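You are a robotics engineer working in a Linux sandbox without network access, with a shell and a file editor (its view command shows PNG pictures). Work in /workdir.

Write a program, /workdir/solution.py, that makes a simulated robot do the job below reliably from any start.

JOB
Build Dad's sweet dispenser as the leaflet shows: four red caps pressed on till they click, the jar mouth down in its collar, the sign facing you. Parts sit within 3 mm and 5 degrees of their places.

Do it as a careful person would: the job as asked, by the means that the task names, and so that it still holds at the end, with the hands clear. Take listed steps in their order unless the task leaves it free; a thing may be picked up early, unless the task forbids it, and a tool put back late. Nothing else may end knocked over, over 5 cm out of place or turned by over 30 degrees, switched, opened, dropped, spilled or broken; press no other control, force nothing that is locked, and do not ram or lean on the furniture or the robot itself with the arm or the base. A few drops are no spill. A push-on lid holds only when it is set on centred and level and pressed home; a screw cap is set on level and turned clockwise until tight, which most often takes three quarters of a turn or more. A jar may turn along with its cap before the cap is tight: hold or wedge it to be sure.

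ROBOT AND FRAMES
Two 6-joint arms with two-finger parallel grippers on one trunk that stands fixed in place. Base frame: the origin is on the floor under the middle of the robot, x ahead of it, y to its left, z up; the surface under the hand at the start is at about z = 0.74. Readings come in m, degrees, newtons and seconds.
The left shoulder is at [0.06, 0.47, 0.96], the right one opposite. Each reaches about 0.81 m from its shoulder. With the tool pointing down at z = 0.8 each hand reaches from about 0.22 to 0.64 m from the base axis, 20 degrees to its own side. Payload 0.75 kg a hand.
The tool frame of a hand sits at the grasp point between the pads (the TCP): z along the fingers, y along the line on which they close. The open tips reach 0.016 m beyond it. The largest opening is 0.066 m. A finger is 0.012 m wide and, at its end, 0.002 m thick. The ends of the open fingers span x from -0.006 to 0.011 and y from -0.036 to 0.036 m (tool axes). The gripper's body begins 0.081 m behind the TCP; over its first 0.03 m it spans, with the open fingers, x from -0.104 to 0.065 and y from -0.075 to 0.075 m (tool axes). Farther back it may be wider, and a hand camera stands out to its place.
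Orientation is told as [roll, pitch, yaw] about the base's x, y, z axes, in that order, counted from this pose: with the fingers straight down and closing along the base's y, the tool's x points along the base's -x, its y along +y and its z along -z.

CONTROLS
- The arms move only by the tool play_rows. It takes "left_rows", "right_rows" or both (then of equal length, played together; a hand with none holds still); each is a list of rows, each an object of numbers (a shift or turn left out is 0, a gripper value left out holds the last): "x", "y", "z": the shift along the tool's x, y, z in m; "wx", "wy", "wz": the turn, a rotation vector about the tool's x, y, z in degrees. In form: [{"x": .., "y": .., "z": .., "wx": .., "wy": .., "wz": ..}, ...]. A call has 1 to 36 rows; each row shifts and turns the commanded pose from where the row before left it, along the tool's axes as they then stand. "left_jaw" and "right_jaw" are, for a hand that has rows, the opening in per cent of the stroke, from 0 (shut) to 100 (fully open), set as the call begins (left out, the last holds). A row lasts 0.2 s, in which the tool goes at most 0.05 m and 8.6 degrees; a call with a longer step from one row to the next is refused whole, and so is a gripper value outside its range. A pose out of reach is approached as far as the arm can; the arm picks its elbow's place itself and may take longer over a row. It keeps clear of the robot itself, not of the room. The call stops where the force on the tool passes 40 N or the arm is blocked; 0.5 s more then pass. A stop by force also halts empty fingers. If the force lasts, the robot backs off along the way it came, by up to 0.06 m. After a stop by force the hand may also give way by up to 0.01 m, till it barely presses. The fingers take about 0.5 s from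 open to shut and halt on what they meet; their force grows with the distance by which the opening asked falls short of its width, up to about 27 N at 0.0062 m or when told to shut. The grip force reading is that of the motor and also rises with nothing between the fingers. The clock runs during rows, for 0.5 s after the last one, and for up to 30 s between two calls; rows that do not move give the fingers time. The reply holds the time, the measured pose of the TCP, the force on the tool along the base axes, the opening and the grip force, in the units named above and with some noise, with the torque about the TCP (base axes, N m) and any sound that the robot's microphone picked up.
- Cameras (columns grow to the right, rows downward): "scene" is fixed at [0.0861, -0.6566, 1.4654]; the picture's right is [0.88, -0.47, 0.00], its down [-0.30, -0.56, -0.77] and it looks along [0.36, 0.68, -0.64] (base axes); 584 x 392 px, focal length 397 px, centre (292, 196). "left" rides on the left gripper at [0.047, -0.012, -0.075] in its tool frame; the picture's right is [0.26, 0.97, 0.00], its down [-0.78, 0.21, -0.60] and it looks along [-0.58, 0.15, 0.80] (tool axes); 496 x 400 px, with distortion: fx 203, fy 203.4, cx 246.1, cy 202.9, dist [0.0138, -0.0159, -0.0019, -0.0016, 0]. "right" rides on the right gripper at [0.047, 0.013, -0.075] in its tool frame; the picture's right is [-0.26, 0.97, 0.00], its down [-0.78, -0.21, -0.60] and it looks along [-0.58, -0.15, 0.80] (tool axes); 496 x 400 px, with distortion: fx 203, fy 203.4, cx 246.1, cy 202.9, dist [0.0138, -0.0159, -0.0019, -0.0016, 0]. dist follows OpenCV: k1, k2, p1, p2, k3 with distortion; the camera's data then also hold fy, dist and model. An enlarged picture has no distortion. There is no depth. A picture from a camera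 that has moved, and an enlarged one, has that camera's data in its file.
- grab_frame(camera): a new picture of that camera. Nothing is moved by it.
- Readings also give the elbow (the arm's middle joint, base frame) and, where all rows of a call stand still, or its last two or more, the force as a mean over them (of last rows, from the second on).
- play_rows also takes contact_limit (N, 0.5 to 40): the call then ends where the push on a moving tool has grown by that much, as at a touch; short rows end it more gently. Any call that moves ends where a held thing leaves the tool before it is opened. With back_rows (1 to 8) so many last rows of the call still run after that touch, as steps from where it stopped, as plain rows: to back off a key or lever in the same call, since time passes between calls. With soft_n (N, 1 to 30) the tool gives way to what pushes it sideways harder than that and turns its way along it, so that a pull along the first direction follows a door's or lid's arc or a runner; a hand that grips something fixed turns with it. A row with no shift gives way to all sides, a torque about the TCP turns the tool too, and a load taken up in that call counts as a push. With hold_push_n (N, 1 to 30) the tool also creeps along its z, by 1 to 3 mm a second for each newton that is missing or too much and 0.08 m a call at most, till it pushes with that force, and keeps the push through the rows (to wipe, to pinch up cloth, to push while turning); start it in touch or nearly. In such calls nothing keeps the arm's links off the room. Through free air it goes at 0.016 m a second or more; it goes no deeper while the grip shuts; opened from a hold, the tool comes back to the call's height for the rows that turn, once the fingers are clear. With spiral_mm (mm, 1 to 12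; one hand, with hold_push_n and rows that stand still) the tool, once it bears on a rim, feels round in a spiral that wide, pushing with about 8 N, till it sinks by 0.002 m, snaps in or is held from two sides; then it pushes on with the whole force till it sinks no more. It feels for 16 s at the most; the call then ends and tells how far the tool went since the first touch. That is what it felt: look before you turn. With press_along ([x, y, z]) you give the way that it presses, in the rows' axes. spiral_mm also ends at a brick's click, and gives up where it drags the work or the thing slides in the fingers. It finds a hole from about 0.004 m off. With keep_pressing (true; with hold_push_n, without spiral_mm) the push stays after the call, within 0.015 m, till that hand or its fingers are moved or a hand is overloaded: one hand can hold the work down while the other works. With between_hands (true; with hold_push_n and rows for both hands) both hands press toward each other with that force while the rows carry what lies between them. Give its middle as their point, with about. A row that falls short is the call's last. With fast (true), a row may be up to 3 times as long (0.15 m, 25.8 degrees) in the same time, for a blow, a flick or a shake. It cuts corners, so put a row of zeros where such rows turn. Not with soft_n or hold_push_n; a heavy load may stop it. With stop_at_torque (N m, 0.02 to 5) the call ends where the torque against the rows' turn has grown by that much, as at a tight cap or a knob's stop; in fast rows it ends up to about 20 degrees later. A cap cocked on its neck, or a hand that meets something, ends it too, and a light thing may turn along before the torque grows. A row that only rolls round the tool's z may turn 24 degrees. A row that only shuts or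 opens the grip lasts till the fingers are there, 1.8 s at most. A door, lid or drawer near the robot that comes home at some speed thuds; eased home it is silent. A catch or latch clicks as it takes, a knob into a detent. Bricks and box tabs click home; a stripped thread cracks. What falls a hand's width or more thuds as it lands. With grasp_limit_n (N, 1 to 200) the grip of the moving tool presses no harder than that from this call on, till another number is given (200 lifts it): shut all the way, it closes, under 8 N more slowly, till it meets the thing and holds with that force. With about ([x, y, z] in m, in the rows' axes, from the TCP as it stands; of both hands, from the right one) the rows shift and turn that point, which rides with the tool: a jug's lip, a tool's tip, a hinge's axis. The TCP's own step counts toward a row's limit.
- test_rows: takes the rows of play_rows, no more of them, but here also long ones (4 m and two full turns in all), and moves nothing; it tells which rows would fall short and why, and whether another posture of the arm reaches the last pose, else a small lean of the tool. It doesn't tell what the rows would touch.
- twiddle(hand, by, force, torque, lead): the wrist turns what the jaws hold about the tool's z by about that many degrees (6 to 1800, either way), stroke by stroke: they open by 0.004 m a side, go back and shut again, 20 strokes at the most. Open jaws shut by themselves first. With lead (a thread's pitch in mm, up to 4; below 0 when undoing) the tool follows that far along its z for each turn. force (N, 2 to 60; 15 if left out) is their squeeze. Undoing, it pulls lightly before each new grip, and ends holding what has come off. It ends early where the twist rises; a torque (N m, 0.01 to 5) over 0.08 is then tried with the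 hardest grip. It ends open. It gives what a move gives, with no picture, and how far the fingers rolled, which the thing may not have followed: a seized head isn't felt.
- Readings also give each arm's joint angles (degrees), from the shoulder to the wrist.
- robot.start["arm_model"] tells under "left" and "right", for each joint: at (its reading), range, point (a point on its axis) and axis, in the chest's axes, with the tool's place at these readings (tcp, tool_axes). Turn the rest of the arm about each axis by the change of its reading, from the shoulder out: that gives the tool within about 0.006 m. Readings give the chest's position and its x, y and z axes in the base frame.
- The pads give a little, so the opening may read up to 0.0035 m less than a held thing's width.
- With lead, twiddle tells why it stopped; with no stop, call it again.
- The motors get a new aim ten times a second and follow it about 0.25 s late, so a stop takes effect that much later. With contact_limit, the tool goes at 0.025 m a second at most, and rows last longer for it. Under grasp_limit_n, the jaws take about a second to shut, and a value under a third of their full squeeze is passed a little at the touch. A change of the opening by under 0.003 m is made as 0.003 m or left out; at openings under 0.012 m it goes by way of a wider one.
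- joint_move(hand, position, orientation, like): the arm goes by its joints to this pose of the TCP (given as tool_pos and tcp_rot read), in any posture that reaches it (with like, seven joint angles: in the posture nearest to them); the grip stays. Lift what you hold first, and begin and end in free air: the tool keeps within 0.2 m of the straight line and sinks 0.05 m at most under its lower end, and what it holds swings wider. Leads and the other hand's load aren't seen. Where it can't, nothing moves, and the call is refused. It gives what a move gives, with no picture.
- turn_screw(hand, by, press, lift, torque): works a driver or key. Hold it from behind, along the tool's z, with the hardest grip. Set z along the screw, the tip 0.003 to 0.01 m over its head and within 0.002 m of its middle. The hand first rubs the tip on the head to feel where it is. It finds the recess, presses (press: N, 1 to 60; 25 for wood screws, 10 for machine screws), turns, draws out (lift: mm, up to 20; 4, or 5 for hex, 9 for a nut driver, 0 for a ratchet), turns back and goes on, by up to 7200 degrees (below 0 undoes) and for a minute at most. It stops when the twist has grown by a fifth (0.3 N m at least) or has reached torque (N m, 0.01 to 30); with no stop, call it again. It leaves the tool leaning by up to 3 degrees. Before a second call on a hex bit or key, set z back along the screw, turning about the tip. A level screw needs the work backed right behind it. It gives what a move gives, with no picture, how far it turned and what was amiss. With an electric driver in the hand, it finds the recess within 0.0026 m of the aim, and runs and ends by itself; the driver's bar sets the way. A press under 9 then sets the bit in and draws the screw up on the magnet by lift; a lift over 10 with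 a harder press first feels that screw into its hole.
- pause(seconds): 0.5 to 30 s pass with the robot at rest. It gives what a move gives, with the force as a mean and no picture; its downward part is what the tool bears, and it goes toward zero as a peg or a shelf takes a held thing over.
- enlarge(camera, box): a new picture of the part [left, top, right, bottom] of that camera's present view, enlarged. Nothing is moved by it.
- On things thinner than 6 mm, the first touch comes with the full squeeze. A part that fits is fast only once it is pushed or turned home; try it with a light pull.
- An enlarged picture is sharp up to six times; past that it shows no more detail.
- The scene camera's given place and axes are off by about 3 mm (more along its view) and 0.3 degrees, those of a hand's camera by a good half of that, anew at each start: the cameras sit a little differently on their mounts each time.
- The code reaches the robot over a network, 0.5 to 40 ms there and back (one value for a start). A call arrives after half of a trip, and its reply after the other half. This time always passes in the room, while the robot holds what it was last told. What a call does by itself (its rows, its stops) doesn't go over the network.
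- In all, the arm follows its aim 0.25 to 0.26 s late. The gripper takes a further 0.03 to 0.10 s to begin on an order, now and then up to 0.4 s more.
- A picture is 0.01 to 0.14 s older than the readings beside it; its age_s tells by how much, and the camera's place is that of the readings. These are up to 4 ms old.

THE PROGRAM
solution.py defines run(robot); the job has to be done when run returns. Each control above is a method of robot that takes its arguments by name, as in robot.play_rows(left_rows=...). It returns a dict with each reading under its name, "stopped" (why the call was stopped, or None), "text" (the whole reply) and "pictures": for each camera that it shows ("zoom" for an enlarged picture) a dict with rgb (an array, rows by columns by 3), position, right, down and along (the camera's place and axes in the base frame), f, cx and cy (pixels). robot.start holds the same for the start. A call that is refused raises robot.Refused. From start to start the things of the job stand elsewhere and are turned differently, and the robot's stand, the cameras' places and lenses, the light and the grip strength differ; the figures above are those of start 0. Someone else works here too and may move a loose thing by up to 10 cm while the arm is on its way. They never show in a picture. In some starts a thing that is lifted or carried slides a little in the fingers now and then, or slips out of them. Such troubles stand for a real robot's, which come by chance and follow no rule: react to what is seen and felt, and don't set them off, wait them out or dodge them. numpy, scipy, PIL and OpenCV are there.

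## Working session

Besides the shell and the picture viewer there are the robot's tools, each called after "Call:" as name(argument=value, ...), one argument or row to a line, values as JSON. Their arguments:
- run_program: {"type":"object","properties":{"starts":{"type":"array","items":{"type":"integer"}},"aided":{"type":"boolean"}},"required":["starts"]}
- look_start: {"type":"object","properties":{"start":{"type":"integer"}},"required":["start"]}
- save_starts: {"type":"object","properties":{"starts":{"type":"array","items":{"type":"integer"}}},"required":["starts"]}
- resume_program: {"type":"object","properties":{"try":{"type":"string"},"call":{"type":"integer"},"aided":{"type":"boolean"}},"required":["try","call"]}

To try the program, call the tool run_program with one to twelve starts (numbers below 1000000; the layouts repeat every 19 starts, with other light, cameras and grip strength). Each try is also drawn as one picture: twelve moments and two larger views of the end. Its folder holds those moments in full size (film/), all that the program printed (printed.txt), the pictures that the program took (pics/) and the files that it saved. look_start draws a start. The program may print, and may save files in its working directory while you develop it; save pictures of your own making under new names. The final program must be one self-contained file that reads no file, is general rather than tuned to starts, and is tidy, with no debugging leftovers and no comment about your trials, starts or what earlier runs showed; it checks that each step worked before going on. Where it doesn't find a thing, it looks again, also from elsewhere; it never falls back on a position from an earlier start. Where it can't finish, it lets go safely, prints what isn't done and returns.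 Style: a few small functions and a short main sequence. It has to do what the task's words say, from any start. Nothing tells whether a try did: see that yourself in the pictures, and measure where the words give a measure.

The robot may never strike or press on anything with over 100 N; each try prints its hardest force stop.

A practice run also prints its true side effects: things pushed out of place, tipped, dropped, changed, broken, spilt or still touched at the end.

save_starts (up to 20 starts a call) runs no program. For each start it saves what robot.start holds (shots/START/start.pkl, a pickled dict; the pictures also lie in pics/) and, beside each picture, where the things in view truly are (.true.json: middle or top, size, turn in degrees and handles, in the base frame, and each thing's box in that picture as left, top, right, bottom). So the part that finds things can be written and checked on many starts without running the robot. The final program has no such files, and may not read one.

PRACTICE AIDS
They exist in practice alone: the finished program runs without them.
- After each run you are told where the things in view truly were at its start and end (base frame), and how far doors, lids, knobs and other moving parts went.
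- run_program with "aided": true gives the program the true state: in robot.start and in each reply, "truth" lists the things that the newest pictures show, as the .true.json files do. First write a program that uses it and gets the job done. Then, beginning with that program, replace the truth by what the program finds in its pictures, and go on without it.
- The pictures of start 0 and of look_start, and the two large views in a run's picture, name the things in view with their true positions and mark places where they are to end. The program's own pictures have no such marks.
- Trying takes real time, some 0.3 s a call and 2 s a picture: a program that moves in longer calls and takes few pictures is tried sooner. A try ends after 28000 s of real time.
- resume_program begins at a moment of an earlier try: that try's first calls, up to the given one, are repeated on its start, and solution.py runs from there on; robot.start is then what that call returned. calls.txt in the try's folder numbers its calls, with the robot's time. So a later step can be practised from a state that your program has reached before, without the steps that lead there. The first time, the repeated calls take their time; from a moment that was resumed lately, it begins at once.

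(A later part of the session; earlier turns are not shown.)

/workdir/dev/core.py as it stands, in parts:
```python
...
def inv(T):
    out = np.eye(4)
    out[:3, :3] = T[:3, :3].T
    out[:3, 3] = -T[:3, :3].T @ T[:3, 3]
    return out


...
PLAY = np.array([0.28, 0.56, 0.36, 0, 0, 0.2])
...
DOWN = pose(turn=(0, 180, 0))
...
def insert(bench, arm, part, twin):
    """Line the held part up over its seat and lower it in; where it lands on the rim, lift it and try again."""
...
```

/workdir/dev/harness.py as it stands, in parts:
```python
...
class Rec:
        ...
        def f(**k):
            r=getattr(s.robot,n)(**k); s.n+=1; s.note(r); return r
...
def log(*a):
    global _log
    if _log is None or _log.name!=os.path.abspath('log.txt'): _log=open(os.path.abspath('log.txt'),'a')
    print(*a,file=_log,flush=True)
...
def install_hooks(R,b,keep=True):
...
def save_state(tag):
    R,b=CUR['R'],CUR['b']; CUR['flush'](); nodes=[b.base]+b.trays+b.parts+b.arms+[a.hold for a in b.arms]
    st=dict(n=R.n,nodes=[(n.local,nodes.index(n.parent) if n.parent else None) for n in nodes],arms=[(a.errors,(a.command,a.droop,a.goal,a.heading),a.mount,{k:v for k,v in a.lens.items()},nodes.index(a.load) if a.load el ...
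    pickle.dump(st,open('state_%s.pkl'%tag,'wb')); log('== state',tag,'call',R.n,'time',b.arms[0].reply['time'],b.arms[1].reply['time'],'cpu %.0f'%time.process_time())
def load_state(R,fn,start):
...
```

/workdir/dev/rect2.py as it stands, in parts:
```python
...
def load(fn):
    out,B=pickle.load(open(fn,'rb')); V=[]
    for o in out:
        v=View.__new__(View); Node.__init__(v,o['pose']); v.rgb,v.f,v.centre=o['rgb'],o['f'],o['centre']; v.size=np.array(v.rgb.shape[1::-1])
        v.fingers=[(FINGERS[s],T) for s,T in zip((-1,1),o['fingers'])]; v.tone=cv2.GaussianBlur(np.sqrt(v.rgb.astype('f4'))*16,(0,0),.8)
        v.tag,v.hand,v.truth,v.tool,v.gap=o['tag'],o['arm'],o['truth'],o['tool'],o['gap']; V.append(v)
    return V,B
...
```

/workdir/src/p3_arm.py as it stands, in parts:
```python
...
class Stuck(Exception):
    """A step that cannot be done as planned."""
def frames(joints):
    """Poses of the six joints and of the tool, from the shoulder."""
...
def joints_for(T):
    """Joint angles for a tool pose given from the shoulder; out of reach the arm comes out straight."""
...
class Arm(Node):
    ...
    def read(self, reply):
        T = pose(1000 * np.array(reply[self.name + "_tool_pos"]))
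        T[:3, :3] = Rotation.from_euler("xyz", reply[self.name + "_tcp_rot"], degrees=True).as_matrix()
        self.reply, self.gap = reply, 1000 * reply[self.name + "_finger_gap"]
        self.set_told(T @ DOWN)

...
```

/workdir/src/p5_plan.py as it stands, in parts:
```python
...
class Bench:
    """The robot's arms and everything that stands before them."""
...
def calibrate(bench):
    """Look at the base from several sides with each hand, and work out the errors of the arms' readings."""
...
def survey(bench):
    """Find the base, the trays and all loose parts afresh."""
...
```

```bash
cd /workdir && cat src/p6_grip.py src/p7_job.py
```

```text
# ------------------------------------------------------------------------------------ planning grips

HOVER = 20.0


class Grip:
    """A way to hold a part: the tool's pose in the part's frame, and the part's width between the pads."""

    def __init__(self, tool, width, rank):
        self.tool, self.width, self.rank = tool, width, rank


def all_grips(kind):
    grips = []
    for rank, (point, axis, width) in enumerate(kind.grips):
        for closing in (np.array(axis), -np.array(axis)):
            T = pose(point)
            T[:3, :3] = np.c_[np.cross(closing, -Z), closing, -Z]
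            grips += [Grip(T @ pose(turn=Y * lean) @ pose(-PAD), width, 0 if len(kind.grips) > 8 else 0.2 * rank) for lean in range(-50, 51, 10)]
    return grips


def backed(T, distance):
    return T @ pose((0, 0, -distance))


def stand_off(thing, T, tool):
    """How far to draw back along the tool until the tips are well above a thing that stands at T."""
    return (apply(T, thing.shape.corners)[:, 2].max() + 22 - apply(tool, TIP)[2]) / max(-tool[2, 2], 0.6)


def strain(arm, tools):
    """What these tool poses cost in lean and in stretch of the arm; infinite out of reach."""
    joints = [arm.solve(T) - arm.errors[:6] for T in tools]
    room, elbow = min(joint_room(q) for q in joints), min(q[2] for q in joints)
    if room < 3 or max(np.abs(q - joints[0]).max() for q in joints) > 60:
        return np.inf
    return (angle(tools[0][:3, 2], -Z) / 25) ** 2 + (max(0, 62 - elbow) / 16) ** 2 + (max(0, 12 - room) / 8) ** 2


class Station:
    """Equally good poses at which a part is taken or left, and what that costs an arm with some grip."""

    def __init__(self, bench, thing, poses, lift, slack):
        self.thing, self.poses, self.lift, self.slack = thing, poses, lift, slack
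        self.standing, self.strains, self.crowdings = bench.standing([thing]), {}, {}

    def gap(self, grip):
        return min(FULL_GAP, grip.width + self.slack)

    def tools(self, grip, T):
        tool = T @ grip.tool
        return [tool, raised(tool, self.lift), backed(tool, stand_off(self.thing, T, tool))]

    def options(self, arm, grip):
        """(strain, key, pose) for each pose, the easiest first."""
        options = []
        for T in self.poses:
            tool = T @ grip.tool
            key = (arm, (tool.round(2) + 0.0).tobytes())
            if key not in self.strains:
                self.strains[key] = strain(arm, self.tools(grip, T)) if tool[2, 2] < -0.55 else np.inf
            options.append((self.strains[key], key, T))
        return sorted(options, key=lambda option: option[0])

    def crowding(self, arm, grip, T):
        tool, lifted, away = self.tools(grip, T)
        both, cost = self.standing + [(self.thing.shape, T)], 0.0
        for at, standing in ((tool, both), (between(tool, away, 0.4), both), (away, both), (lifted, self.standing)):
            body = arm.body(arm.solve(at), FULL_GAP if at is away else self.gap(grip))
            for shapes, wanted in ((body[:2], min(5, self.slack / 2 - 0.5)), (body[2:], 15)):
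                share = clearance(shapes, standing, wanted) / wanted
                if share < 0.3:
                    return np.inf
                cost = max(cost, 4 * (1 - share) ** 2)
        return cost

    def cost(self, arm, grip, limit):
        """The least cost under the limit, and the pose that has it."""
        best = (limit, None)
        for cost, key, T in self.options(arm, grip):
            if cost < best[0]:
                if key not in self.crowdings:
                    self.crowdings[key] = self.crowding(arm, grip, T)
                if cost + self.crowdings[key] < best[0]:
                    best = (cost + self.crowdings[key], T)
        return best


class Move:
    """One pick and put: which arm, which grip, and the part's pose at the end."""

    def __init__(self, cost, arm=None, grip=None, station=None, target=None):
        self.cost, self.arm, self.grip, self.station, self.target = cost, arm, grip, station, target


def best_move(arms, source, station, grips, limit=np.inf):
    """The cheapest move from one station to another that costs less than the limit."""
    options, best = [], Move(limit)
    for arm, grip in itertools.product(arms, grips):
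        least = source.options(arm, grip)[0][0] + grip.rank
        if least < limit:
            options.append((least + station.options(arm, grip)[0][0], arm, grip))
    for least, arm, grip in sorted(options, key=lambda option: option[0]):
        if least >= best.cost:
            break
        put, target = station.cost(arm, grip, best.cost - grip.rank)
        if target is not None:
            take, start = source.cost(arm, grip, best.cost - grip.rank - put)
            if start is not None:
                best = Move(take + put + grip.rank, arm, grip, station, target)
    return best


def free_spots(bench, part):
    """Poses near the middle of the bench at which a part can be put down with room round it."""
    shape, standing, spots = part.shape, bench.standing([part]), []
    foot = shape.corners[shape.corners[:, 2] < shape.corners[:, 2].min() + 12] * [1, 1, 0]
    for offset, yaw in itertools.product(grid(230, 18), (0, 90, 180, 270)[:4 // len(part.kind.twins) or 1]):
        T = bench.base.pose @ flat(*offset, yaw)
        T = flat(*T[:2, 3], 0, yaw_of(T))
        floors = bench.floor(apply(T, 1.15 * foot))
        if np.ptp(floors) == 0 and offset[1] > -75:
            spots.append(raised(T, floors[0] - shape.corners[:, 2].min()))
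    spots.sort(key=lambda T: max(norm(T[:2, 3] - arm.shoulder[:2, 3]) for arm in bench.arms))
    return (T for T in spots if clearance([(shape, raised(T, 7))], standing, 6.5) > 6)


def plan_move(bench, part):
    """The next move of a part: to its seat, or else to a spot from which another grip takes it there."""
    grips, seat = all_grips(part.kind), bench.seat(part)
    source = Station(bench, part, [part.pose], 35, 16)
    seats = Station(bench, part, [seat @ pose(turn=Z * twin) for twin in part.kind.twins], part.kind.depth + HOVER, 8)
    best = best_move(bench.arms, source, seats, grips)
    best.final = True
    if best.cost > 16 and part.kind not in (PANE, PANEL, SIGN):
        for spot in itertools.islice(free_spots(bench, part), 24):
            station = Station(bench, part, [spot], HOVER, 16)
            first = best_move(bench.arms, source, station, grips, best.cost - 8)
            second = best_move(bench.arms, station, seats, grips, best.cost - 8 - first.cost) if first.arm else first
            if second.arm:
                best, best.cost, best.final = first, first.cost + second.cost + 8, False
    if best.arm is None:
        raise Stuck("no grip takes the %s to its place" % part.name)
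    return best


def base_goal(bench):
    """The base's pose at the front of the mat, square to the trays, and the middle of the gap between them."""
    left, right = [apply(tray.pose, (150 * side, -145, 0)) for tray, side in zip(bench.trays, (1, -1))]
    middle, play = (left + right) / 2, max(0, (left[1] - right[1]) / 2 - 113)
    yaw = np.mean([yaw_of(tray.pose) for tray in bench.trays])
    return flat(middle[0] + 62, np.clip(15, middle[1] - play, middle[1] + play), TABLE + BASE_THICK, yaw), middle[1]

# ------------------------------------------------------------------------------------ handling

IN_HAND = (3, 1, 3, 1.2, 3, 1.2)
IN_SEAT = (0.4, 0.4, 0.1, 0.3, 0.3, 0.3)
AT_REST = (2, 2, 1.5, 0.3, 0.3, 0.5)
ASKEW = (3, 3, 3, 0.5, 0.5, 0.5)


def note(*words):
    pass


def draw_back(arm, distance):
    arm.slide(backed(arm.pose, distance), 25)


def reach_in(arm, tool, away):
    """Go down the tool's axis to a pose, correcting on the way; draws back if something is in the way."""
    for distance in (max(away / 2, 16), 7, 0, 0):
        if norm(six(inv(backed(tool, distance)) @ arm.pose)[:3]) > 1.3:
            arm.slide(backed(tool, distance), free=False)
            if (arm.pose - arm.bound_for)[2, 3] > 6:
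                draw_back(arm, away - distance + 10)
                raise Stuck("something is in the way of the %s hand" % arm.name)
            arm.learn_droop(0.6)


def grasp(bench, arm, thing, grip, gap):
    """Look at a thing from close by, and close the fingers on it."""
    planned, tool = thing.pose, thing.pose @ grip.tool
    away = stand_off(thing, planned, tool)
    park(bench, arm.other)
    if arm.gap < FULL_GAP - 3:
        arm.jaw(FULL_GAP)
    go_to(bench, arm, backed(tool, away))
    if not look_again(bench, arm, thing):
        raise Lost(thing)
    if norm(thing.corners - apply(planned, thing.shape.corners)).max() > 9:
        raise Stuck("the %s does not stand as planned" % thing.name)
    if gap < FULL_GAP:
        arm.jaw(gap)
    reach_in(arm, thing.pose @ grip.tool, away)
    note("grasp", thing.name, six(inv(thing.pose @ grip.tool) @ arm.pose))
    arm.jaw(0)
    note(" gap", arm.gap, grip.width, (arm.pose - arm.bound_for)[:3, 3])
    if not grip.width - 3.7 < arm.gap < grip.width + 3:
        arm.jaw(gap)
        draw_back(arm, away)
        raise Stuck("the fingers missed the %s" % thing.name)


def pick(bench, arm, part, grip):
    grasp(bench, arm, part, grip, min(FULL_GAP, grip.width + 16))
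    arm.hold.local, arm.load = pose(PAD), part
    off_centre = apply(inv(arm.pose) @ part.pose @ grip.tool, PAD)[1]
    part.put(pose(-off_centre * arm.pose[:3, 1]) @ part.pose, arm.hold)
    arm.goal = arm.told_joints
    arm.slide(raised(arm.pose, 35), 8)


def post_watcher(bench, arm, target):
    """Bring the other hand to where its camera sees the held part go into its seat; False if it can't."""
    part, watcher, tool = arm.load, arm.other, target @ inv(arm.carried)
    point = apply(target, Z * part.kind.depth)
    busy = bench.standing() + [b for T in (tool, backed(tool, 90), arm.pose) for b in arm.body(arm.solve(T), FULL_GAP)]
    covers = [(t.shape, t.pose) for t in bench.built() if not t.kind.clear] + arm.body(arm.solve(tool), arm.gap)
    foot = apply(raised(target, part.kind.depth + 4), part.shape.points[part.shape.points[:, 2] < part.shape.corners[:, 2].min() + 9])
    options = []
    for lean, sideways in itertools.product((35, 50, 62), (-40, -20, 0, 20, 40)):
        T = lookout(watcher, point, 230, lean, sideways, 0)
        if watcher.room(T) > 5:
            eye = (T @ watcher.eye)[:3, 3]
            hidden = np.any([shape.hides(apply(inv(P), eye), apply(inv(P), foot)) for shape, P in covers], axis=0)
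            options.append((hidden.mean() + abs(sideways) / 400 + abs(lean - 50) / 200, T))
    for _, T in sorted(options, key=lambda option: option[0]):
        if clearance(watcher.body(watcher.solve(T), watcher.gap), busy, 35) >= 35:
            travel(bench, watcher, T)
            return True
    return False


def watch(bench, arm, target, watched):
    """Refine the pose of the part in the hand, and of the dispenser, from pictures of both."""
    part, built = arm.load, bench.built()
    points = np.vstack([part.corners, apply(target, part.shape.corners + 15 * np.sign(part.shape.corners) * [1, 1, 0])])
    views = [a.picture(points) for a in [arm, arm.other][:1 + watched]]
    loose = {arm.hold: IN_HAND, bench.base: AT_REST, **{s: IN_SEAT for s in part.supports}}
    before = part.pose, bench.base.pose
    if watched:
        fit(views[1:], built, {views[1]: ASKEW}, bench.known(), (12, 9, 7, 5, 4, 3))
        loose[views[1]] = ASKEW
    agreement = fit(views, [part] + built, loose, bench.known())
    note(" watch", np.array(list(agreement.values())) * 10, six(inv(before[0]) @ part.pose), six(inv(before[1]) @ bench.base.pose))
    return agreement


def offset(arm, target):
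    """Where the held part is, seen from its target."""
    return six(inv(target) @ arm.load.pose)


def lower(arm, target, height, free=True):
    """Bring the held part to a height over its target; gives the height that it gets to."""
    arm.slide(raised(target, height) @ inv(arm.carried), 8, free)
    note("  lower %.1f" % height, offset(arm, target))
    return offset(arm, target)[2]


def edge_down(arm, target, height, free=True):
    """As lower, for the last few mm, with the joints that follow small commands well."""
    point = arm.load.pose[:3, 3]
    arm.nudge(point, raised(target, height)[:3, 3] - point, -offset(arm, target)[5], free)
    note("  edge %.1f" % height, offset(arm, target))
    return offset(arm, target)[2]


def enter(arm, target, rim):
    """Line the held part up just over the rim of its seat and lower it; whether it has gone in."""
    edge_down(arm, target, rim + 5)
    edge_down(arm, target, rim + 2.5)
    for _ in range(3):
        if norm(offset(arm, target)[:2]) > 0.8:
            edge_down(arm, target, min(offset(arm, target)[2] - 0.4, rim + 2))
    return edge_down(arm, target, rim - 4.5, False) < rim - 2


def push_home(arm, target):
    """Lower a part that has entered its seat to the bottom; whether it gets there."""
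    height = offset(arm, target)[2]
    for beyond in (4, 9, 15):
        while True:
            before, height = height, lower(arm, target, max(height - 12, 0) - beyond, False)
            if height < 1.5 or before - height < 2:
                break
        if height < 1.5:
            return True
    return False


def insert(bench, arm, part, twin):
    """Line the held part up over its seat and lower it in; where it lands on the rim, lift it and try again."""
    rim = part.kind.depth
    travel(bench, arm, way_out(bench, arm, raised(bench.seat(part) @ twin, rim + HOVER) @ inv(arm.carried)))
    watched = post_watcher(bench, arm, bench.seat(part) @ twin)
    watch(bench, arm, bench.seat(part) @ twin, watched)
    lower(arm, bench.seat(part) @ twin, rim + 14)
    for attempt in range(16):
        lower(arm, bench.seat(part) @ twin, rim + 8)
        if attempt % 2 == 0:
            watch(bench, arm, bench.seat(part) @ twin, watched)
        target = bench.seat(part) @ twin
        if enter(arm, target, rim) and push_home(arm, target):
            return
    raise Stuck("the %s does not go in" % part.name)


def set_down(bench, arm, target):
    """Put the held part down on a free spot."""
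    go_to(bench, arm, raised(target, HOVER) @ inv(arm.carried))
    watch(bench, arm, target, False)
    for height in (10, 4, -3):
        lower(arm, target, height, height > 0)


def release(bench, arm, slack, parent):
    """Let go of the part where it is, and draw back."""
    part = arm.load
    arm.relax()
    part.put(part.pose, parent)
    arm.load = None
    arm.jaw(arm.gap + slack)
    arm.goal = arm.told_joints
    draw_back(arm, stand_off(part, part.pose, arm.pose))


def misplacement(bench, part):
    """How far a part is from its seat: mm and degrees."""
    off = inv(bench.base.pose @ part.seat @ part.twin) @ part.pose
    turn = angle(off[:3, 2], Z) if part.kind.twins is ANY_TURN else norm(six(off)[3:])
    return norm(apply(off, part.shape.middle) - part.shape.middle), turn


def inspect(bench, arm, part):
    """Look how a part that was let go of sits in the dispenser."""
    arm.jaw(FULL_GAP)
    view = arm.picture(apply(part.pose, part.shape.corners * [1.3, 1.3, 1]), 1.3)
    agreement = fit([view], bench.built(), {bench.base: AT_REST, part: (1.5, 1.5, 2, 2, 2, 2)}, bench.known())
    note("inspect", part.name, np.array(list(agreement.values())) * 10, six(inv(bench.base.pose @ part.seat @ part.twin) @ part.pose))
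    return agreement[part]


class Lost(Stuck):
    def __init__(self, thing):
        super().__init__("the %s is not where it was" % thing.name)
        self.thing = thing


def install(bench, part):
    for _ in range(3):
        move = plan_move(bench, part)
        note("plan", part.name, move.arm.name, move.final, "%.1f" % move.cost, six(move.grip.tool))
        twin = inv(bench.seat(part)) @ move.target
        pick(bench, move.arm, part, move.grip)
        if move.final:
            insert(bench, move.arm, part, twin)
            release(bench, move.arm, 8, bench.base)
            inspect(bench, move.arm, part)
            return
        set_down(bench, move.arm, move.target)
        release(bench, move.arm, 16, None)


# ------------------------------------------------------------------------------------ the base


def plan_drag(bench, target):
    """The move that takes the base as far as may be towards a pose. Only the land between the mortises turns it."""
    base = bench.base
    for share in (1, 0.7, 0.4, 0.2):
        end, best = between(base.pose, target, share), Move(np.inf)
        grips = [g for g in all_grips(BASE) if g.width > 20 or abs(yaw_of(inv(base.pose) @ end)) < 4]
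        for arm in bench.arms:
            smooth = [g for g in grips if all(strain(arm, [between(base.pose, end, s) @ g.tool for s in (a, a + 0.34)]) < np.inf
                                              for a in (0, 0.33, 0.66))]
            for grip in smooth:
                grip.rank = 0 if grip.width > 20 else 10
            move = best_move([arm], Station(bench, base, [base.pose], 0, 12), Station(bench, base, [end], 0, 12), smooth, best.cost)
            best = move if move.arm else best
        if best.arm:
            return best
    raise Stuck("the base is out of reach")


def drag(bench, move):
    """Grip the base and slide it to a pose in short steps; the command runs ahead by as much as the arm trails."""
    arm, base, gap, turns = move.arm, bench.base, move.grip.width + 12, move.grip.width > 20
    grasp(bench, arm, base, move.grip, gap)
    start, command = base.pose, arm.pose
    count = int(max(norm((move.target - start)[:2, 3]) / 20, abs(yaw_of(inv(start) @ move.target)) / 12)) + 1
    for k in range(1, count + 6):
        before, way = arm.pose, between(start, move.target, min(k / count, 1))
        miss, turn = (way - base.pose)[:3, 3] * [1, 1, 0], turns * yaw_of(inv(base.pose) @ way)
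        if k > count and norm(miss) < 5 and abs(turn) < 2.5:
            break
        about = base.pose[:3, 3] + (command - arm.pose)[:3, 3]
        command = pose(about + 0.8 * miss, Z * 0.8 * turn) @ pose(-about) @ command
        if norm((command - arm.pose)[:3, 3]) > 100 or arm.room(command) < -6:
            break
        arm.slide(command, 8, False)
        guess = arm.pose @ inv(before) @ base.pose
        base.put(flat(*guess[:2, 3], base.pose[2, 3], yaw_of(guess)))
        seen = k % 2 or look_again(bench, arm, base, 21)
        note(" drag", seen, six(base.pose), miss, turn, (arm.pose - command)[:3, 3], arm.gap)
        if not seen:
            break
    arm.relax()
    arm.jaw(gap)
    arm.goal = arm.told_joints
    draw_back(arm, 60)
    arm.jaw(FULL_GAP)
    if not look_again(bench, arm, base, 21):
        raise Lost(base)


def bring_base(bench):
    """Slide the base to the front of the mat, where both hands reach it, with its front to the robot."""
    for _ in range(8):
        goal, middle = base_goal(bench)
        (x, y), turn = bench.base.pose[:2, 3], wrap(yaw_of(goal) - yaw_of(bench.base.pose))
        if norm(goal[:2, 3] - (x, y)) < 14 and abs(turn) < 5:
            return
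        if abs(turn) > 20:
            centred = abs(y - middle) < 8 and x < goal[0, 3] + 40
            goal = flat(goal[0, 3] + 10, middle, goal[2, 3], yaw_of(bench.base.pose) + centred * np.clip(turn, -100, 100))
        move = plan_drag(bench, goal)
        note("plan drag", move.arm.name, move.cost, move.grip.width, six(move.grip.tool), six(move.target))
        drag(bench, move)
    raise Stuck("the base does not get to its place")
```

```bash
cd /workdir && cat dev/harness.py dev/dry.py dev/dry2.py dev/drysol.py /tmp/dbg.py build.py mont.py; cat solution.py
```

```text
import pickle,time,os,sys,traceback
import numpy as np, cv2
import core
from core import *
np.set_printoptions(precision=1,suppress=True,linewidth=200)
class Rec:
    def __init__(s,robot):
        s.robot=robot; s.start=robot.start; s.Refused=robot.Refused; s.n=0; s.truth={}; s.note(robot.start); s.log=[]
    def note(s,r):
        tr=r.get('truth')
        if tr: s.truth=tr['things'] if isinstance(tr,dict) else tr
    def __getattr__(s,n):
        if n.startswith('__'): raise AttributeError(n)
        def f(**k):
            r=getattr(s.robot,n)(**k); s.n+=1; s.note(r); return r
        return f
_log=None
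def log(*a):
    global _log
    if _log is None or _log.name!=os.path.abspath('log.txt'): _log=open(os.path.abspath('log.txt'),'a')
    print(*a,file=_log,flush=True)
def overlay(view,things,others=None,scale=1):
    im=cv2.resize(np.clip(255*(view.rgb/255.)**.8,0,255).astype('u1'),None,fx=scale,fy=scale,interpolation=cv2.INTER_CUBIC)
    for t in things:
        e=Edges(view,t,others or things)
        if len(e.ids)<5: continue
        e.measure(1.2)
        for p,a in zip(e.pixels,e.support): cv2.circle(im,tuple(np.round((p+0.5)*scale*16-8).astype(int)),9,(0,255,0) if a>0.5 else (255,0,255),-1,cv2.LINE_AA,4)
    return im
# ---- logging of notes, views, checkpoints
VIEWS=[]; CUR={}
def install_hooks(R,b,keep=True):
    os.makedirs('v',exist_ok=True); CUR.update(R=R,b=b,view=None)
    def flush():
        while VIEWS:
            v=VIEWS.pop(); ts=[]
            for t in b.known():
                n=Thing(t.name,t.kind); n.put(CUR['poses'].get(t.name,t.pose)); ts.append(n)
            cv2.imwrite('v/%03d.jpg'%v.n,np.hstack([np.clip(255*(v.rgb/255.)**.8,0,255).astype('u1'),overlay(v,ts)])[...,::-1],[1,92])
            if keep: pickle.dump(dict(tag=str(v.n),arm=v.hand,rgb=v.rgb,f=v.f,centre=v.centre,pose=v.pose,fingers=[T for _,T in v.fingers],other=[T for _,T in v.other_arm],truth=v.truth,tool=v.tool,gap=v.gap,prior=v.prior,post={t.name:t.pose for t in ts},load=v.load),open('v/%03d.pkl'%v.n,'wb'))
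    CUR['flush']=flush; CUR['poses']={}
    if not hasattr(Arm,'_pic'): Arm._pic,Arm._play=Arm.picture,Arm.play
    def pic(a,*x,**k):
        v=Arm._pic(a,*x,**k); v.n,v.hand,v.truth,v.tool,v.gap=R.n,a.name,R.truth,a.pose,a.gap; v.prior={t.name:t.pose for t in b.known()}; v.load=a.load and a.load.name; VIEWS.append(v); return v
    def play(a,*x,**k):
        flush(); p0=a.pose
        try: Arm._play(a,*x,**k)
        finally:
            g=a.bound_for; print('#%d %s rows %d want'%(R.n,a.name[0],len(x[0])),(g-p0)[:3,3],'miss',(a.pose-g)[:3,3],'dq',a.told_joints-a.goal,'droop',a.droop,'gap %.1f'%a.gap,'F',np.array(a.reply[a.name+'_contact_force']),k or '',file=open('moves.txt','a'))
        extra=[l for l in a.reply['text'].split('\n') if not l.startswith(('time','left','right','chest'))]
        if any(extra): log('#%d TEXT'%R.n,*extra)
    Arm.picture,Arm.play=pic,play
    core.note=lambda *a:log('#%d'%R.n,*[np.round(x,1) if isinstance(x,(float,np.floating)) else x for x in a])
def save_state(tag):
    R,b=CUR['R'],CUR['b']; CUR['flush'](); nodes=[b.base]+b.trays+b.parts+b.arms+[a.hold for a in b.arms]
    st=dict(n=R.n,nodes=[(n.local,nodes.index(n.parent) if n.parent else None) for n in nodes],arms=[(a.errors,(a.command,a.droop,a.goal,a.heading),a.mount,{k:v for k,v in a.lens.items()},nodes.index(a.load) if a.load else None,a.told,a.gap) for a in b.arms])
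    pickle.dump(st,open('state_%s.pkl'%tag,'wb')); log('== state',tag,'call',R.n,'time',b.arms[0].reply['time'],b.arms[1].reply['time'],'cpu %.0f'%time.process_time())
def load_state(R,fn,start):
    st=pickle.load(open(fn,'rb')); R.n=st['n']; real=R.start; R.start=pickle.load(open(f'/workdir/shots/{start%19}/start.pkl','rb')); b=Bench(R); R.start=real
    nodes=[b.base]+b.trays+b.parts+b.arms+[a.hold for a in b.arms]
    for n,(l,p) in zip(nodes,st['nodes']): n.local,n.parent=l,None if p is None else nodes[p]
    for a,(e,aim,m,lens,ld,told,gap) in zip(b.arms,st['arms']):
        a.errors,(a.command,a.droop,a.goal,a.heading),a.mount,a.lens,a.load,a.gap=e,aim,m,lens,None if ld is None else nodes[ld],gap; a.set_told(told)
        if 'left_tool_pos' in real: a.read(real)
    return b
# crash catcher: kinematic fake robot with stored pictures
import sys,pickle; sys.path.insert(0,'/workdir/dev')
from harness import *
class Fake:
    class Refused(Exception): pass
    def __init__(s,n):
        s.start=pickle.load(open(f'/workdir/shots/{n}/start.pkl','rb')); s.r=dict(s.start); s.calls=0
        s.a={h:Arm(s,h) for h in('left','right')}; s.T={h:a.told for h,a in s.a.items()}
    def play_rows(s,**k):
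        s.calls+=1
        for h in s.T:
            for w in k.get(h+'_rows',[]):
                assert norm([w[a] for a in'xyz'])<=.05 and norm([w['w'+a] for a in'xyz'])<=8.6
                s.T[h]=s.T[h]@pose([1000*w[a] for a in'xyz'],[w['w'+a] for a in'xyz'])
            s.r[h+'_tool_pos']=s.T[h][:3,3]/1000; s.r[h+'_tcp_rot']=Rotation.from_matrix((s.T[h]@DOWN)[:3,:3]).as_euler('xyz',degrees=True)
            if h+'_jaw' in k: s.r[h+'_finger_gap']=k[h+'_jaw']*.00066
        s.r['stopped']=None; return dict(s.r)
    def enlarge(s,camera,box):
        C=s.T[camera]@s.a[camera].mount; p=dict(s.start['pictures'][camera]); z=496/(box[2]-box[0])
        p.update(position=C[:3,3]/1000,right=C[:3,0],down=C[:3,1],along=C[:3,2],f=203*z,cx=(p['cx']-box[0])*z,cy=(p['cy']-box[1])*z); return dict(pictures=dict(zoom=p))
if __name__=='__main__':
    b=Bench(Fake(1)); bf=core.best_fit; core.best_fit=lambda v,t,*a,**k:(bf(v,t,*a,**k),t.put(flat(553,0,770,-90)),.9)[2]
    t=time.time(); print(calibrate(b),time.time()-t)
# oracle run: perfect arm, vision replaced by no-ops; catches crashes and planning failures
import sys; sys.path.insert(0,'/workdir/dev')
from plantest import *
def oracle(s):
    b=layout(s); F=b.arms[0].robot
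    core.fit=lambda views,things,loose,others=(),**k:{t:.9 for t in things}
    core.rank_poses=lambda *a,**k:[]
    j=Arm.jaw
    g0=core.grasp
    def grasp(bench,arm,thing,grip,gap): F.w=grip.width; return g0(bench,arm,thing,grip,gap)
    if not hasattr(core,'_g'): core._g=g0
    g0=core._g; core.grasp=grasp; pr=F.play_rows
    def play(**k):
        for h in('left','right'):
            if k.get(h+'_jaw')==0: F.r[h+'_finger_gap']=F.w/1000; del k[h+'_jaw']
        return pr(**k)
    F.play_rows=play
    return b
if __name__=='__main__':
  for s in map(int,sys.argv[1:]):
    b=oracle(s); t0=time.time(); out=[]
    core.note=lambda *a:out.append('%s:%s/%.0f/%.0f'%('drag',a[1][0],a[2],a[3])) if a[0]=='plan drag' else None
    try:
        for a in b.arms: park(b,a)
        bring_base(b)
        for p in b.parts:
            if p.local is None: p.put(b.base.pose@p.seat,b.base)
            else: install(b,p)
    except Stuck as e: out.append(repr(e)+traceback.format_exc().split('\n')[-8 ].strip()[-40:])
    print(s,*out,b.arms[0].robot.calls,'calls %.0fs'%(time.time()-t0),flush=True)
# runs solution.py's run() on the fake robot with best_fit stubbed, to catch crashes before using the simulator
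import sys,os; sys.path.insert(0,'/workdir/dev'); sys.path.insert(0,'/workdir'); os.makedirs('/tmp/dry',exist_ok=True); os.chdir('/tmp/dry'); open('log.txt','w')
from dry import *
import solution
F=Fake(1); F.r['text']=''
bf=core.best_fit; core.best_fit=lambda v,t,*a,**k:(t.put(flat(553,0,770,-90)) if t.kind is BASE and t.local is None else 0,.9)[1]
core.fit=lambda views,things,loose,others=(),*a,**k:{t:.9 for t in things}
solution.run(F); os.system('tail -12 log.txt')
import sys; sys.path.insert(0,'/workdir/dev')
from dry2 import *
tv=core.travel
def travel(bench,arm,T):
    try: return tv(bench,arm,T)
    except Stuck:
        print(arm.name,'load',arm.load and arm.load.name,'from',six(arm.pose)[:3],arm.joints,'to',six(T)[:3],arm.solve(T),[f.name for f in traceback.extract_stack()[-4:-1]])
        o=bench.other(arm); print('  other',o.pose[:3,3])
        st=bench.standing()+o.body(o.joints,o.gap)
        print('  ends',[round(clearance(swept(arm,q),st,20),1) for q in (arm.joints,arm.solve(T))])
        for E in (arm.pose,T): print('  up',[(h,round(clearance(swept(arm,np.clip(arm.solve(raised(E,h)),JOINT_LOW,JOINT_HIGH)),st,20),1),round(joint_room(arm.solve(raised(E,h))))) for h in(10,30,60,100,150,200)])
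        raise
core.travel=travel
for s in map(int,sys.argv[1:]):
    b=oracle(s)
    try:
        for a in b.arms: park(b,a)
        bring_base(b)
        for p in b.parts:
            if p.local is None: p.put(b.base.pose@p.seat,b.base)
            else: install(b,p)
    except Stuck as e: print(s,p.name,e)
import glob,sys
src=''.join(open(f).read()+('\n' if i<0 else '') for i,f in enumerate(sorted(glob.glob('/workdir/src/p*.py'))))
open('/workdir/dev/core.py','w').write(src)
if 'final' in sys.argv: open('/workdir/solution.py','w').write(src)
print(src.count('\n'),'lines')
import sys
from PIL import Image, ImageDraw
def mont(fs,cols,out='/tmp/m.png',scale=1.0,label=True):
    ims=[Image.open(f).convert('RGB') for f in fs]
    W=max(i.size[0] for i in ims);H=max(i.size[1] for i in ims)
    M=Image.new('RGB',(W*cols,H*((len(ims)+cols-1)//cols)))
    for i,im in enumerate(ims):
        if label: ImageDraw.Draw(im).text((3,3),fs[i].split('/')[-1],fill=(255,255,0))
        M.paste(im,((i%cols)*W,(i//cols)*H))
    if scale!=1: M=M.resize((int(M.size[0]*scale),int(M.size[1]*scale)),Image.LANCZOS)
    M.save(out)
if __name__=='__main__':
    mont(sys.argv[3:],int(sys.argv[1]),scale=float(sys.argv[2]))
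import sys; sys.path.insert(0,'/workdir/dev')
from harness import *
def run(robot):
    R=Rec(robot); b=Bench(R); rng=np.random.default_rng(0); out=[]; e5=np.eye(6)[5]
    for a,T in zip(b.arms,(flat(420,60,960,-50)@pose(turn=Y*-12)@DOWN,flat(400,-250,960,20)@DOWN)):
        a.follow([a.solve(T)]); q0=a.solve(T); q=q0.copy()
        def go(qs,tag):
            a.play([a.shoulder@frames(x)[-1] for x in qs]); out.append((a.name,tag,np.array(qs),a.told_joints,a.reply[a.name+'_joint angles'],a.reply[a.name+'_contact_force']))
        for d in(.6,2.):
            z=lambda q:[q+d*e5,q-d*e5,q+d*e5,q-d*e5,q+.5*d*e5,q,q]
            for tag,sd,n in(('big',.6,25),('small',.15,12)):
                for k in range(n):
                    q=q+rng.normal(0,sd,6)*[1,1,1,1.5,1.5,1.5]-.05*(q-q0); go(z(q),tag)
            for s in(1,-1):
                for k in range(14): q=q+s*.15*np.array([1,1,-1,1,1,1]); go(z(q),'ramp')
        park(b,a)
    pickle.dump(out,open('id.pkl','wb'))
```

View /workdir/start0/pics/000_scene.png

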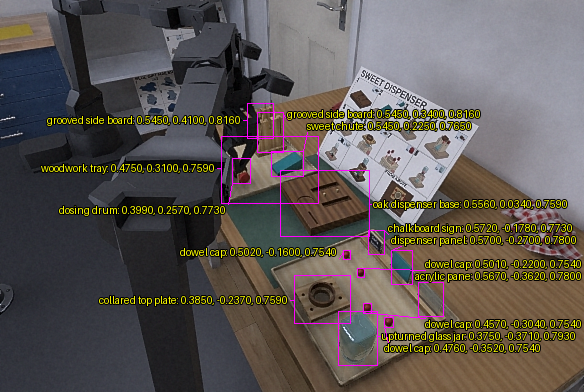

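```bash
cd /workdir && cat dev/plantest.py dev/truthy.py dev/lv.py; python3 - <<'E'
import json
d=json.load(open('/workdir/shots/1/pics/'+sorted(__import__('os').listdir('/workdir/shots/1/pics'))[-1])) if 0 else None
import glob
print(glob.glob('/workdir/shots/1/*')+glob.glob('/workdir/shots/1/pics/*'))
E
```

```text
import sys,json; sys.path.insert(0,'/workdir/dev')
from truthy import *
from dry import Fake
def layout(s):
    b=Bench(Fake(s)); T={}
    for c in('scene','left','right'):
        for t in json.load(open(f'/workdir/shots/{s}/pics/000_{c}.true.json'))['things']: T[t['name'],tuple(t['centre'])]=t
    ts=true_things(T.values())
    for th in [b.base]+b.trays+b.parts:
        m=[t for t in ts if t.kind is th.kind]
        if m: m.sort(key=lambda t:t.pose[1,3]); th.put(m[0].pose); ts.remove(m[0])
    if b.trays[1].local is None:
        p=[p for p in b.parts if p.kind in (SIGN,PANEL,PANE) and p.local is not None][0]; b.trays[1].put(p.pose@pose(-np.array(RACK_SLOTS[p.kind][0])))
    if b.trays[0].local is None: b.trays[0].put(pose((0,580,0))@b.trays[1].pose)
    for k,p in enumerate(b.parts[1:3]):
        p.put(b.trays[0].pose@pose(RACK_SLOTS[BOARD][1-k]))
    return b
if __name__=='__main__':
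  for s in map(int,sys.argv[1:]):
    b=layout(s); b.base.put(base_goal(b)[0]); print(s,b.base.pose[:2,3].round(),end=' '); t0=time.time()
    for p in b.parts:
        if p.local is None: print('?',end=' '); p.put(b.base.pose@p.seat,b.base); continue
        for k in range(3):
            try: m=plan_move(b,p); arm,g,final,cost=m.arm,m.grip,m.final,m.cost
            except Stuck as e: print(p.name[:5],'STUCK',end=' '); p.put(b.base.pose@p.seat,b.base); break
            print('%s%s:%s%+d/%.0f'%(p.name[:2]+p.name[-1],'' if final else '*',arm.name[0].upper(),np.degrees(np.arcsin(-g.tool[2,0])).round(),cost),end=' ')
            p.put(m.target,b.base if final else None)
            if final: break
    print('%.0fs'%(time.time()-t0))
import sys; sys.path.insert(0,'/workdir/dev')
from rect2 import *
np.set_printoptions(precision=2)
K={'oak':BASE,'chute':CHUTE,'side board':BOARD,'drum':DRUM,'acrylic':PANE,'dispenser panel':PANEL,'sign':SIGN,'collared':PLATE,'cap':CAP,'jar':JAR,'dish':DISH,'woodwork':WOODWORK_TRAY,'fittings':FITTINGS_TRAY}
def true_things(truth,off=(0,0,0)):
    out=[]
    for t in truth:
        k=[k for n,k in K.items() if n in t['name']]
        if not k: continue
        c=np.array(t['centre'])*1000; T=flat(c[0],c[1],t['foot_top_z'][0]*1000,t['yaw'])
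        if k[0] is BASE: T[2,3]=770
        if k[0] is DRUM: T[2,3]=c[2]; T=T@pose((-7.5,0,0))
        th=Thing(t['name'],k[0]); th.put(pose(off)@T); out.append(th)
    return out
if __name__=='__main__':
  for s,off in((1,(4.7,-1.4,0)),(9,(2.5,0,0))):
    V,B=load(f'/workdir/runs/015_start{s}/survey.pkl'); D={}
    for v in V:
        if v.tag[:4] not in('tray','back','fron'): continue
        ts=true_things(v.truth,off); logs=np.log(cv2.GaussianBlur(v.rgb.astype('f4'),(0,0),1.5)+6)
        for t in ts:
            P=apply(inv(v.pose)@t.pose,t.kind.patches); ok=v.shows(P,[o for o in ts if o is not t and not o.kind.clear and 'tray' not in o.name])
            if ok.sum()<4: continue
            px=v.project(P[ok]).round().astype(int); l=logs[px[:,1],px[:,0]]; T0=t.pose
            a=fit([v],[t],{t:(3,3,2,.4,.4,1)},ts)[t]
            D.setdefault(t.name,[]).append(np.r_[np.median(l[:,0]-l[:,1]),np.median(l[:,2]-l[:,1]),np.median(l[:,1]),a,t.pose[:3,3]-T0[:3,3]])
    for n,d in D.items(): d=np.array(d); print(s,n[:16].ljust(16),len(d),d.mean(0),d.std(0),'%.2f'%d[:,3].min())
import pickle,sys,glob; sys.path.insert(0,'/workdir/dev')
from harness import *
from truthy import true_things
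from rect2 import rectify
from rect import paste
def lv(fn):
    o=pickle.load(open(fn,'rb')); v=View.__new__(View); Node.__init__(v,o['pose']); v.rgb,v.f,v.centre=o['rgb'],o['f'],o['centre']; v.size=np.array(v.rgb.shape[1::-1])
    v.fingers=[(FINGERS[s],T) for s,T in zip((-1,1),o['fingers'])]; v.tone=cv2.GaussianBlur(np.sqrt(v.rgb.astype('f4'))*16,(0,0),.8)
    v.other_arm=list(zip([FINGERS[-1],FINGERS[1],PALM,LOWER_ARM],o.get('other',[])))
    v.logs=np.log(cv2.GaussianBlur(v.rgb.astype(np.float32),(0,0),1.5)+6)
    v.tag,v.hand,v.truth,v.tool,v.gap,v.prior,v.post,v.load=[o[k] for k in('tag','arm','truth','tool','gap','prior','post','load')]; return v
['/workdir/shots/1/start.pkl', '/workdir/shots/1/pics', '/workdir/shots/1/pics/000_scene.png', '/workdir/shots/1/pics/000_left.json', '/workdir/shots/1/pics/000_left.png', '/workdir/shots/1/pics/000_scene.json', '/workdir/shots/1/pics/000_scene.true.json', '/workdir/shots/1/pics/000_right.true.json', '/workdir/shots/1/pics/000_right.png', '/workdir/shots/1/pics/000_left.true.json', '/workdir/shots/1/pics/000_right.json']
```

```bash
cd /workdir && python3 - <<'E'
s=open('dev/dry.py').read()
s=s.replace("s.T={h:a.told for h,a in s.a.items()}","s.T={h:a.told for h,a in s.a.items()}; s.q={h:a.told_joints for h,a in s.a.items()}; s.M=dict(s.T)")
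s=s.replace("""[w['w'+a] for a in'xyz'])
            s.r[h+'_tool_pos']=s.T[h][:3,3]/1000; s.r[h+'_tcp_rot']=Rotation.from_matrix((s.T[h]@DOWN)""","""[w['w'+a] for a in'xyz'])
                c=joints_for(inv(s.a[h].shoulder)@s.T[h])-np.array([0,-.4,-.2,0,0,0]); s.q[h]=np.clip(s.q[h],c-PLAY,c+PLAY)
            s.M[h]=s.a[h].shoulder@frames(s.q[h])[-1]
            s.r[h+'_tool_pos']=s.M[h][:3,3]/1000; s.r[h+'_tcp_rot']=Rotation.from_matrix((s.M[h]@DOWN)""")
s=s.replace("C=s.T[camera]@","C=s.M[camera]@")
open('dev/dry.py','w').write(s)
E
python3 build.py; sed -i 's/o=bench.other(arm)/o=arm.other/' /tmp/dbg.py; cp /tmp/dbg.py dev/dbg.py; time python3 dev/dry2.py 5 6
```

```text
1507 linesTraceback (most recent call last):
  File "/workdir/dev/dry2.py", line 28, in <module>
    else: install(b,p)
          ~~~~~~~^^^^^
  File "/workdir/dev/core.py", line 1434, in install
    insert(bench, move.arm, part, twin)
    ~~~~~~^^^^^^^^^^^^^^^^^^^^^^^^^^^^^
  File "/workdir/dev/core.py", line 1374, in insert
    watch(bench, arm, bench.seat(part) @ twin, watched)
    ~~~~~^^^^^^^^^^^^^^^^^^^^^^^^^^^^^^^^^^^^^^^^^^^^^^
  File "/workdir/dev/core.py", line 1319, in watch
    fit(views[1:], built, {views[1]: ASKEW}, bench.known(), (12, 9, 7, 5, 4, 3))
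    ~~~^^^^^^^^^^^^^^^^^^^^^^^^^^^^^^^^^^^^^^^^^^^^^^^^^^^^^^^^^^^^^^^^^^^^^^^^^
TypeError: oracle.<locals>.<lambda>() takes from 3 to 4 positional arguments but 5 were given

real	0m1.732s
user	0m2.030s
sys	0m0.072s
```

```bash
cd /workdir && sed -i 's/core.fit=lambda views,things,loose,others=(),\*\*k/core.fit=lambda views,things,loose,others=(),*a,**k/' dev/dry2.py && time python3 dev/dry2.py 5 6
cat > solution.py <<'E'
import sys; sys.path.insert(0,'/workdir/dev')
from harness import *
RESUME=None
def retry(b,f,*a):
    for k in range(3):
        try: return f(b,*a)
        except Lost as e:
            log('LOST',e)
            if any(x.load for x in b.arms): raise
            survey(b)
        except Stuck as e:
            log('STUCK',e)
            if any(x.load for x in b.arms): raise
    raise Stuck('gave up')
def run(robot):
    R=Rec(robot)
    try:
        if RESUME: b=load_state(R,*RESUME); install_hooks(R,b)
        else:
            b=Bench(R); install_hooks(R,b)
            log(calibrate(b)); survey(b); save_state('survey')
        retry(b,bring_base); save_state('base')
        for p in b.parts:
            if p.parent is None: retry(b,install,p); save_state(p.name.replace(' ','_'))
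    except Exception: log(traceback.format_exc()); print(traceback.format_exc()[-300:])
    CUR['flush']()
E
python3 dev/drysol.py
```

```text
5 drag:r/1/49 347 calls 10s
6 drag:l/2/49 Stuck('no grip takes the cap 2 to its place')else: install(b,p) 199 calls 30s
#115   find cap 1 0.60 [ 410.5 -605.   740.     0.     0.     0. ] [0.  6.  5.9 5.3 5.4]
#115   find cap 2 0.60 [ 410.5 -605.   740.     0.     0.     0. ] [0.  6.  5.9 5.3 5.4]
#115   find cap 3 0.60 [ 410.5 -605.   740.     0.     0.     0. ] [0.  6.  5.9 5.3 5.4]
#115   find cap 4 0.60 [ 410.5 -605.   740.     0.     0.     0. ] [0.  6.  5.9 5.3 5.4]
Traceback (most recent call last):
  File "/workdir/solution.py", line 21, in run
    log(calibrate(b)); survey(b); save_state('survey')
                       ~~~~~~^^^
  File "/workdir/dev/core.py", line 1063, in survey
    raise Stuck("the %s is not to be found" % missing[0].name)
core.Stuck: the drum is not to be found

ll last):
  File "/workdir/solution.py", line 21, in run
    log(calibrate(b)); survey(b); save_state('survey')
                       ~~~~~~^^^
  File "/workdir/dev/core.py", line 1063, in survey
    raise Stuck("the %s is not to be found" % missing[0].name)
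core.Stuck: the drum is not to be found

real	0m40.586s
user	0m40.706s
sys	0m0.212s
```

Call:
run_program(
  starts=[1],
)

```text
start 1: the program ran to its end; ended at 451 s after 257 calls; force stops 0; side effects: cd cheek1 is still touched; picture: runs/024_start1/film.png
truly, at the start (base frame, m): oak dispenser base middle [0.553, 0.0, 0.759], turned -90.0 degrees; sweet chute middle [0.545, 0.225, 0.765], turned -90.0 degrees; grooved side board middle [0.545, 0.34, 0.816], turned -90.0 degrees; grooved side board middle [0.545, 0.41, 0.816], turned -90.0 degrees; dosing drum middle [0.399, 0.257, 0.773], turned -90.0 degrees; dispenser panel middle [0.58, -0.27, 0.78], turned -90.0 degrees; acrylic pane middle [0.58, -0.362, 0.78], turned -90.0 degrees; collared top plate middle [0.402, -0.218, 0.759], turned 30.0 degrees; upturned glass jar middle [0.419, -0.362, 0.793], turned -16.0 degrees; sweet dish middle [0.383, 0.409, 0.755], turned -122.0 degrees; chalkboard sign middle [0.58, -0.178, 0.773], turned -90.0 degrees; dowel cap middle [0.51, -0.162, 0.754], turned -90.0 degrees; dowel cap middle [0.483, -0.322, 0.754], turned -179.0 degrees; dowel cap middle [0.51, -0.222, 0.754], turned -90.0 degrees; dowel cap middle [0.51, -0.282, 0.754], turned -90.0 degrees; fittings tray middle [0.475, -0.27, 0.751], turned -90.0 degrees
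truly, at the end (base frame, m): oak dispenser base middle [0.396, 0.015, 0.759], turned -90.0 degrees; sweet chute middle [0.421, 0.016, 0.789], turned -90.0 degrees; grooved side board middle [0.545, 0.34, 0.816], turned -90.0 degrees; grooved side board middle [0.419, -0.023, 0.837], turned 90.0 degrees; dosing drum middle [0.399, 0.258, 0.773], turned -90.0 degrees; dispenser panel middle [0.58, -0.27, 0.78], turned -90.0 degrees; acrylic pane middle [0.58, -0.362, 0.78], turned -90.0 degrees; collared top plate middle [0.402, -0.218, 0.759], turned 30.0 degrees; upturned glass jar middle [0.419, -0.362, 0.793], turned -16.0 degrees; sweet dish middle [0.383, 0.409, 0.755], turned -122.0 degrees; chalkboard sign middle [0.58, -0.178, 0.773], turned -90.0 degrees; dowel cap middle [0.51, -0.162, 0.754], turned -90.0 degrees; dowel cap middle [0.483, -0.322, 0.754], turned -179.0 degrees; fittings tray middle [0.475, -0.27, 0.751], turned -90.0 degrees; woodwork tray middle [0.475, 0.31, 0.759], turned -90.0 degrees; sweet dispenser leaflet middle [0.784, 0.034, 0.873], turned -98.0 degrees
      ~^^^^^^
  File "/workdir/dev/core.py", line 1434, in install
    insert(bench, move.arm, part, twin)
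    ~~~~~~^^^^^^^^^^^^^^^^^^^^^^^^^^^^^
  File "/workdir/dev/core.py", line 1383, in insert
    raise Stuck("the %s does not go in" % part.name)
core.Stuck: the right side board does not go in
```

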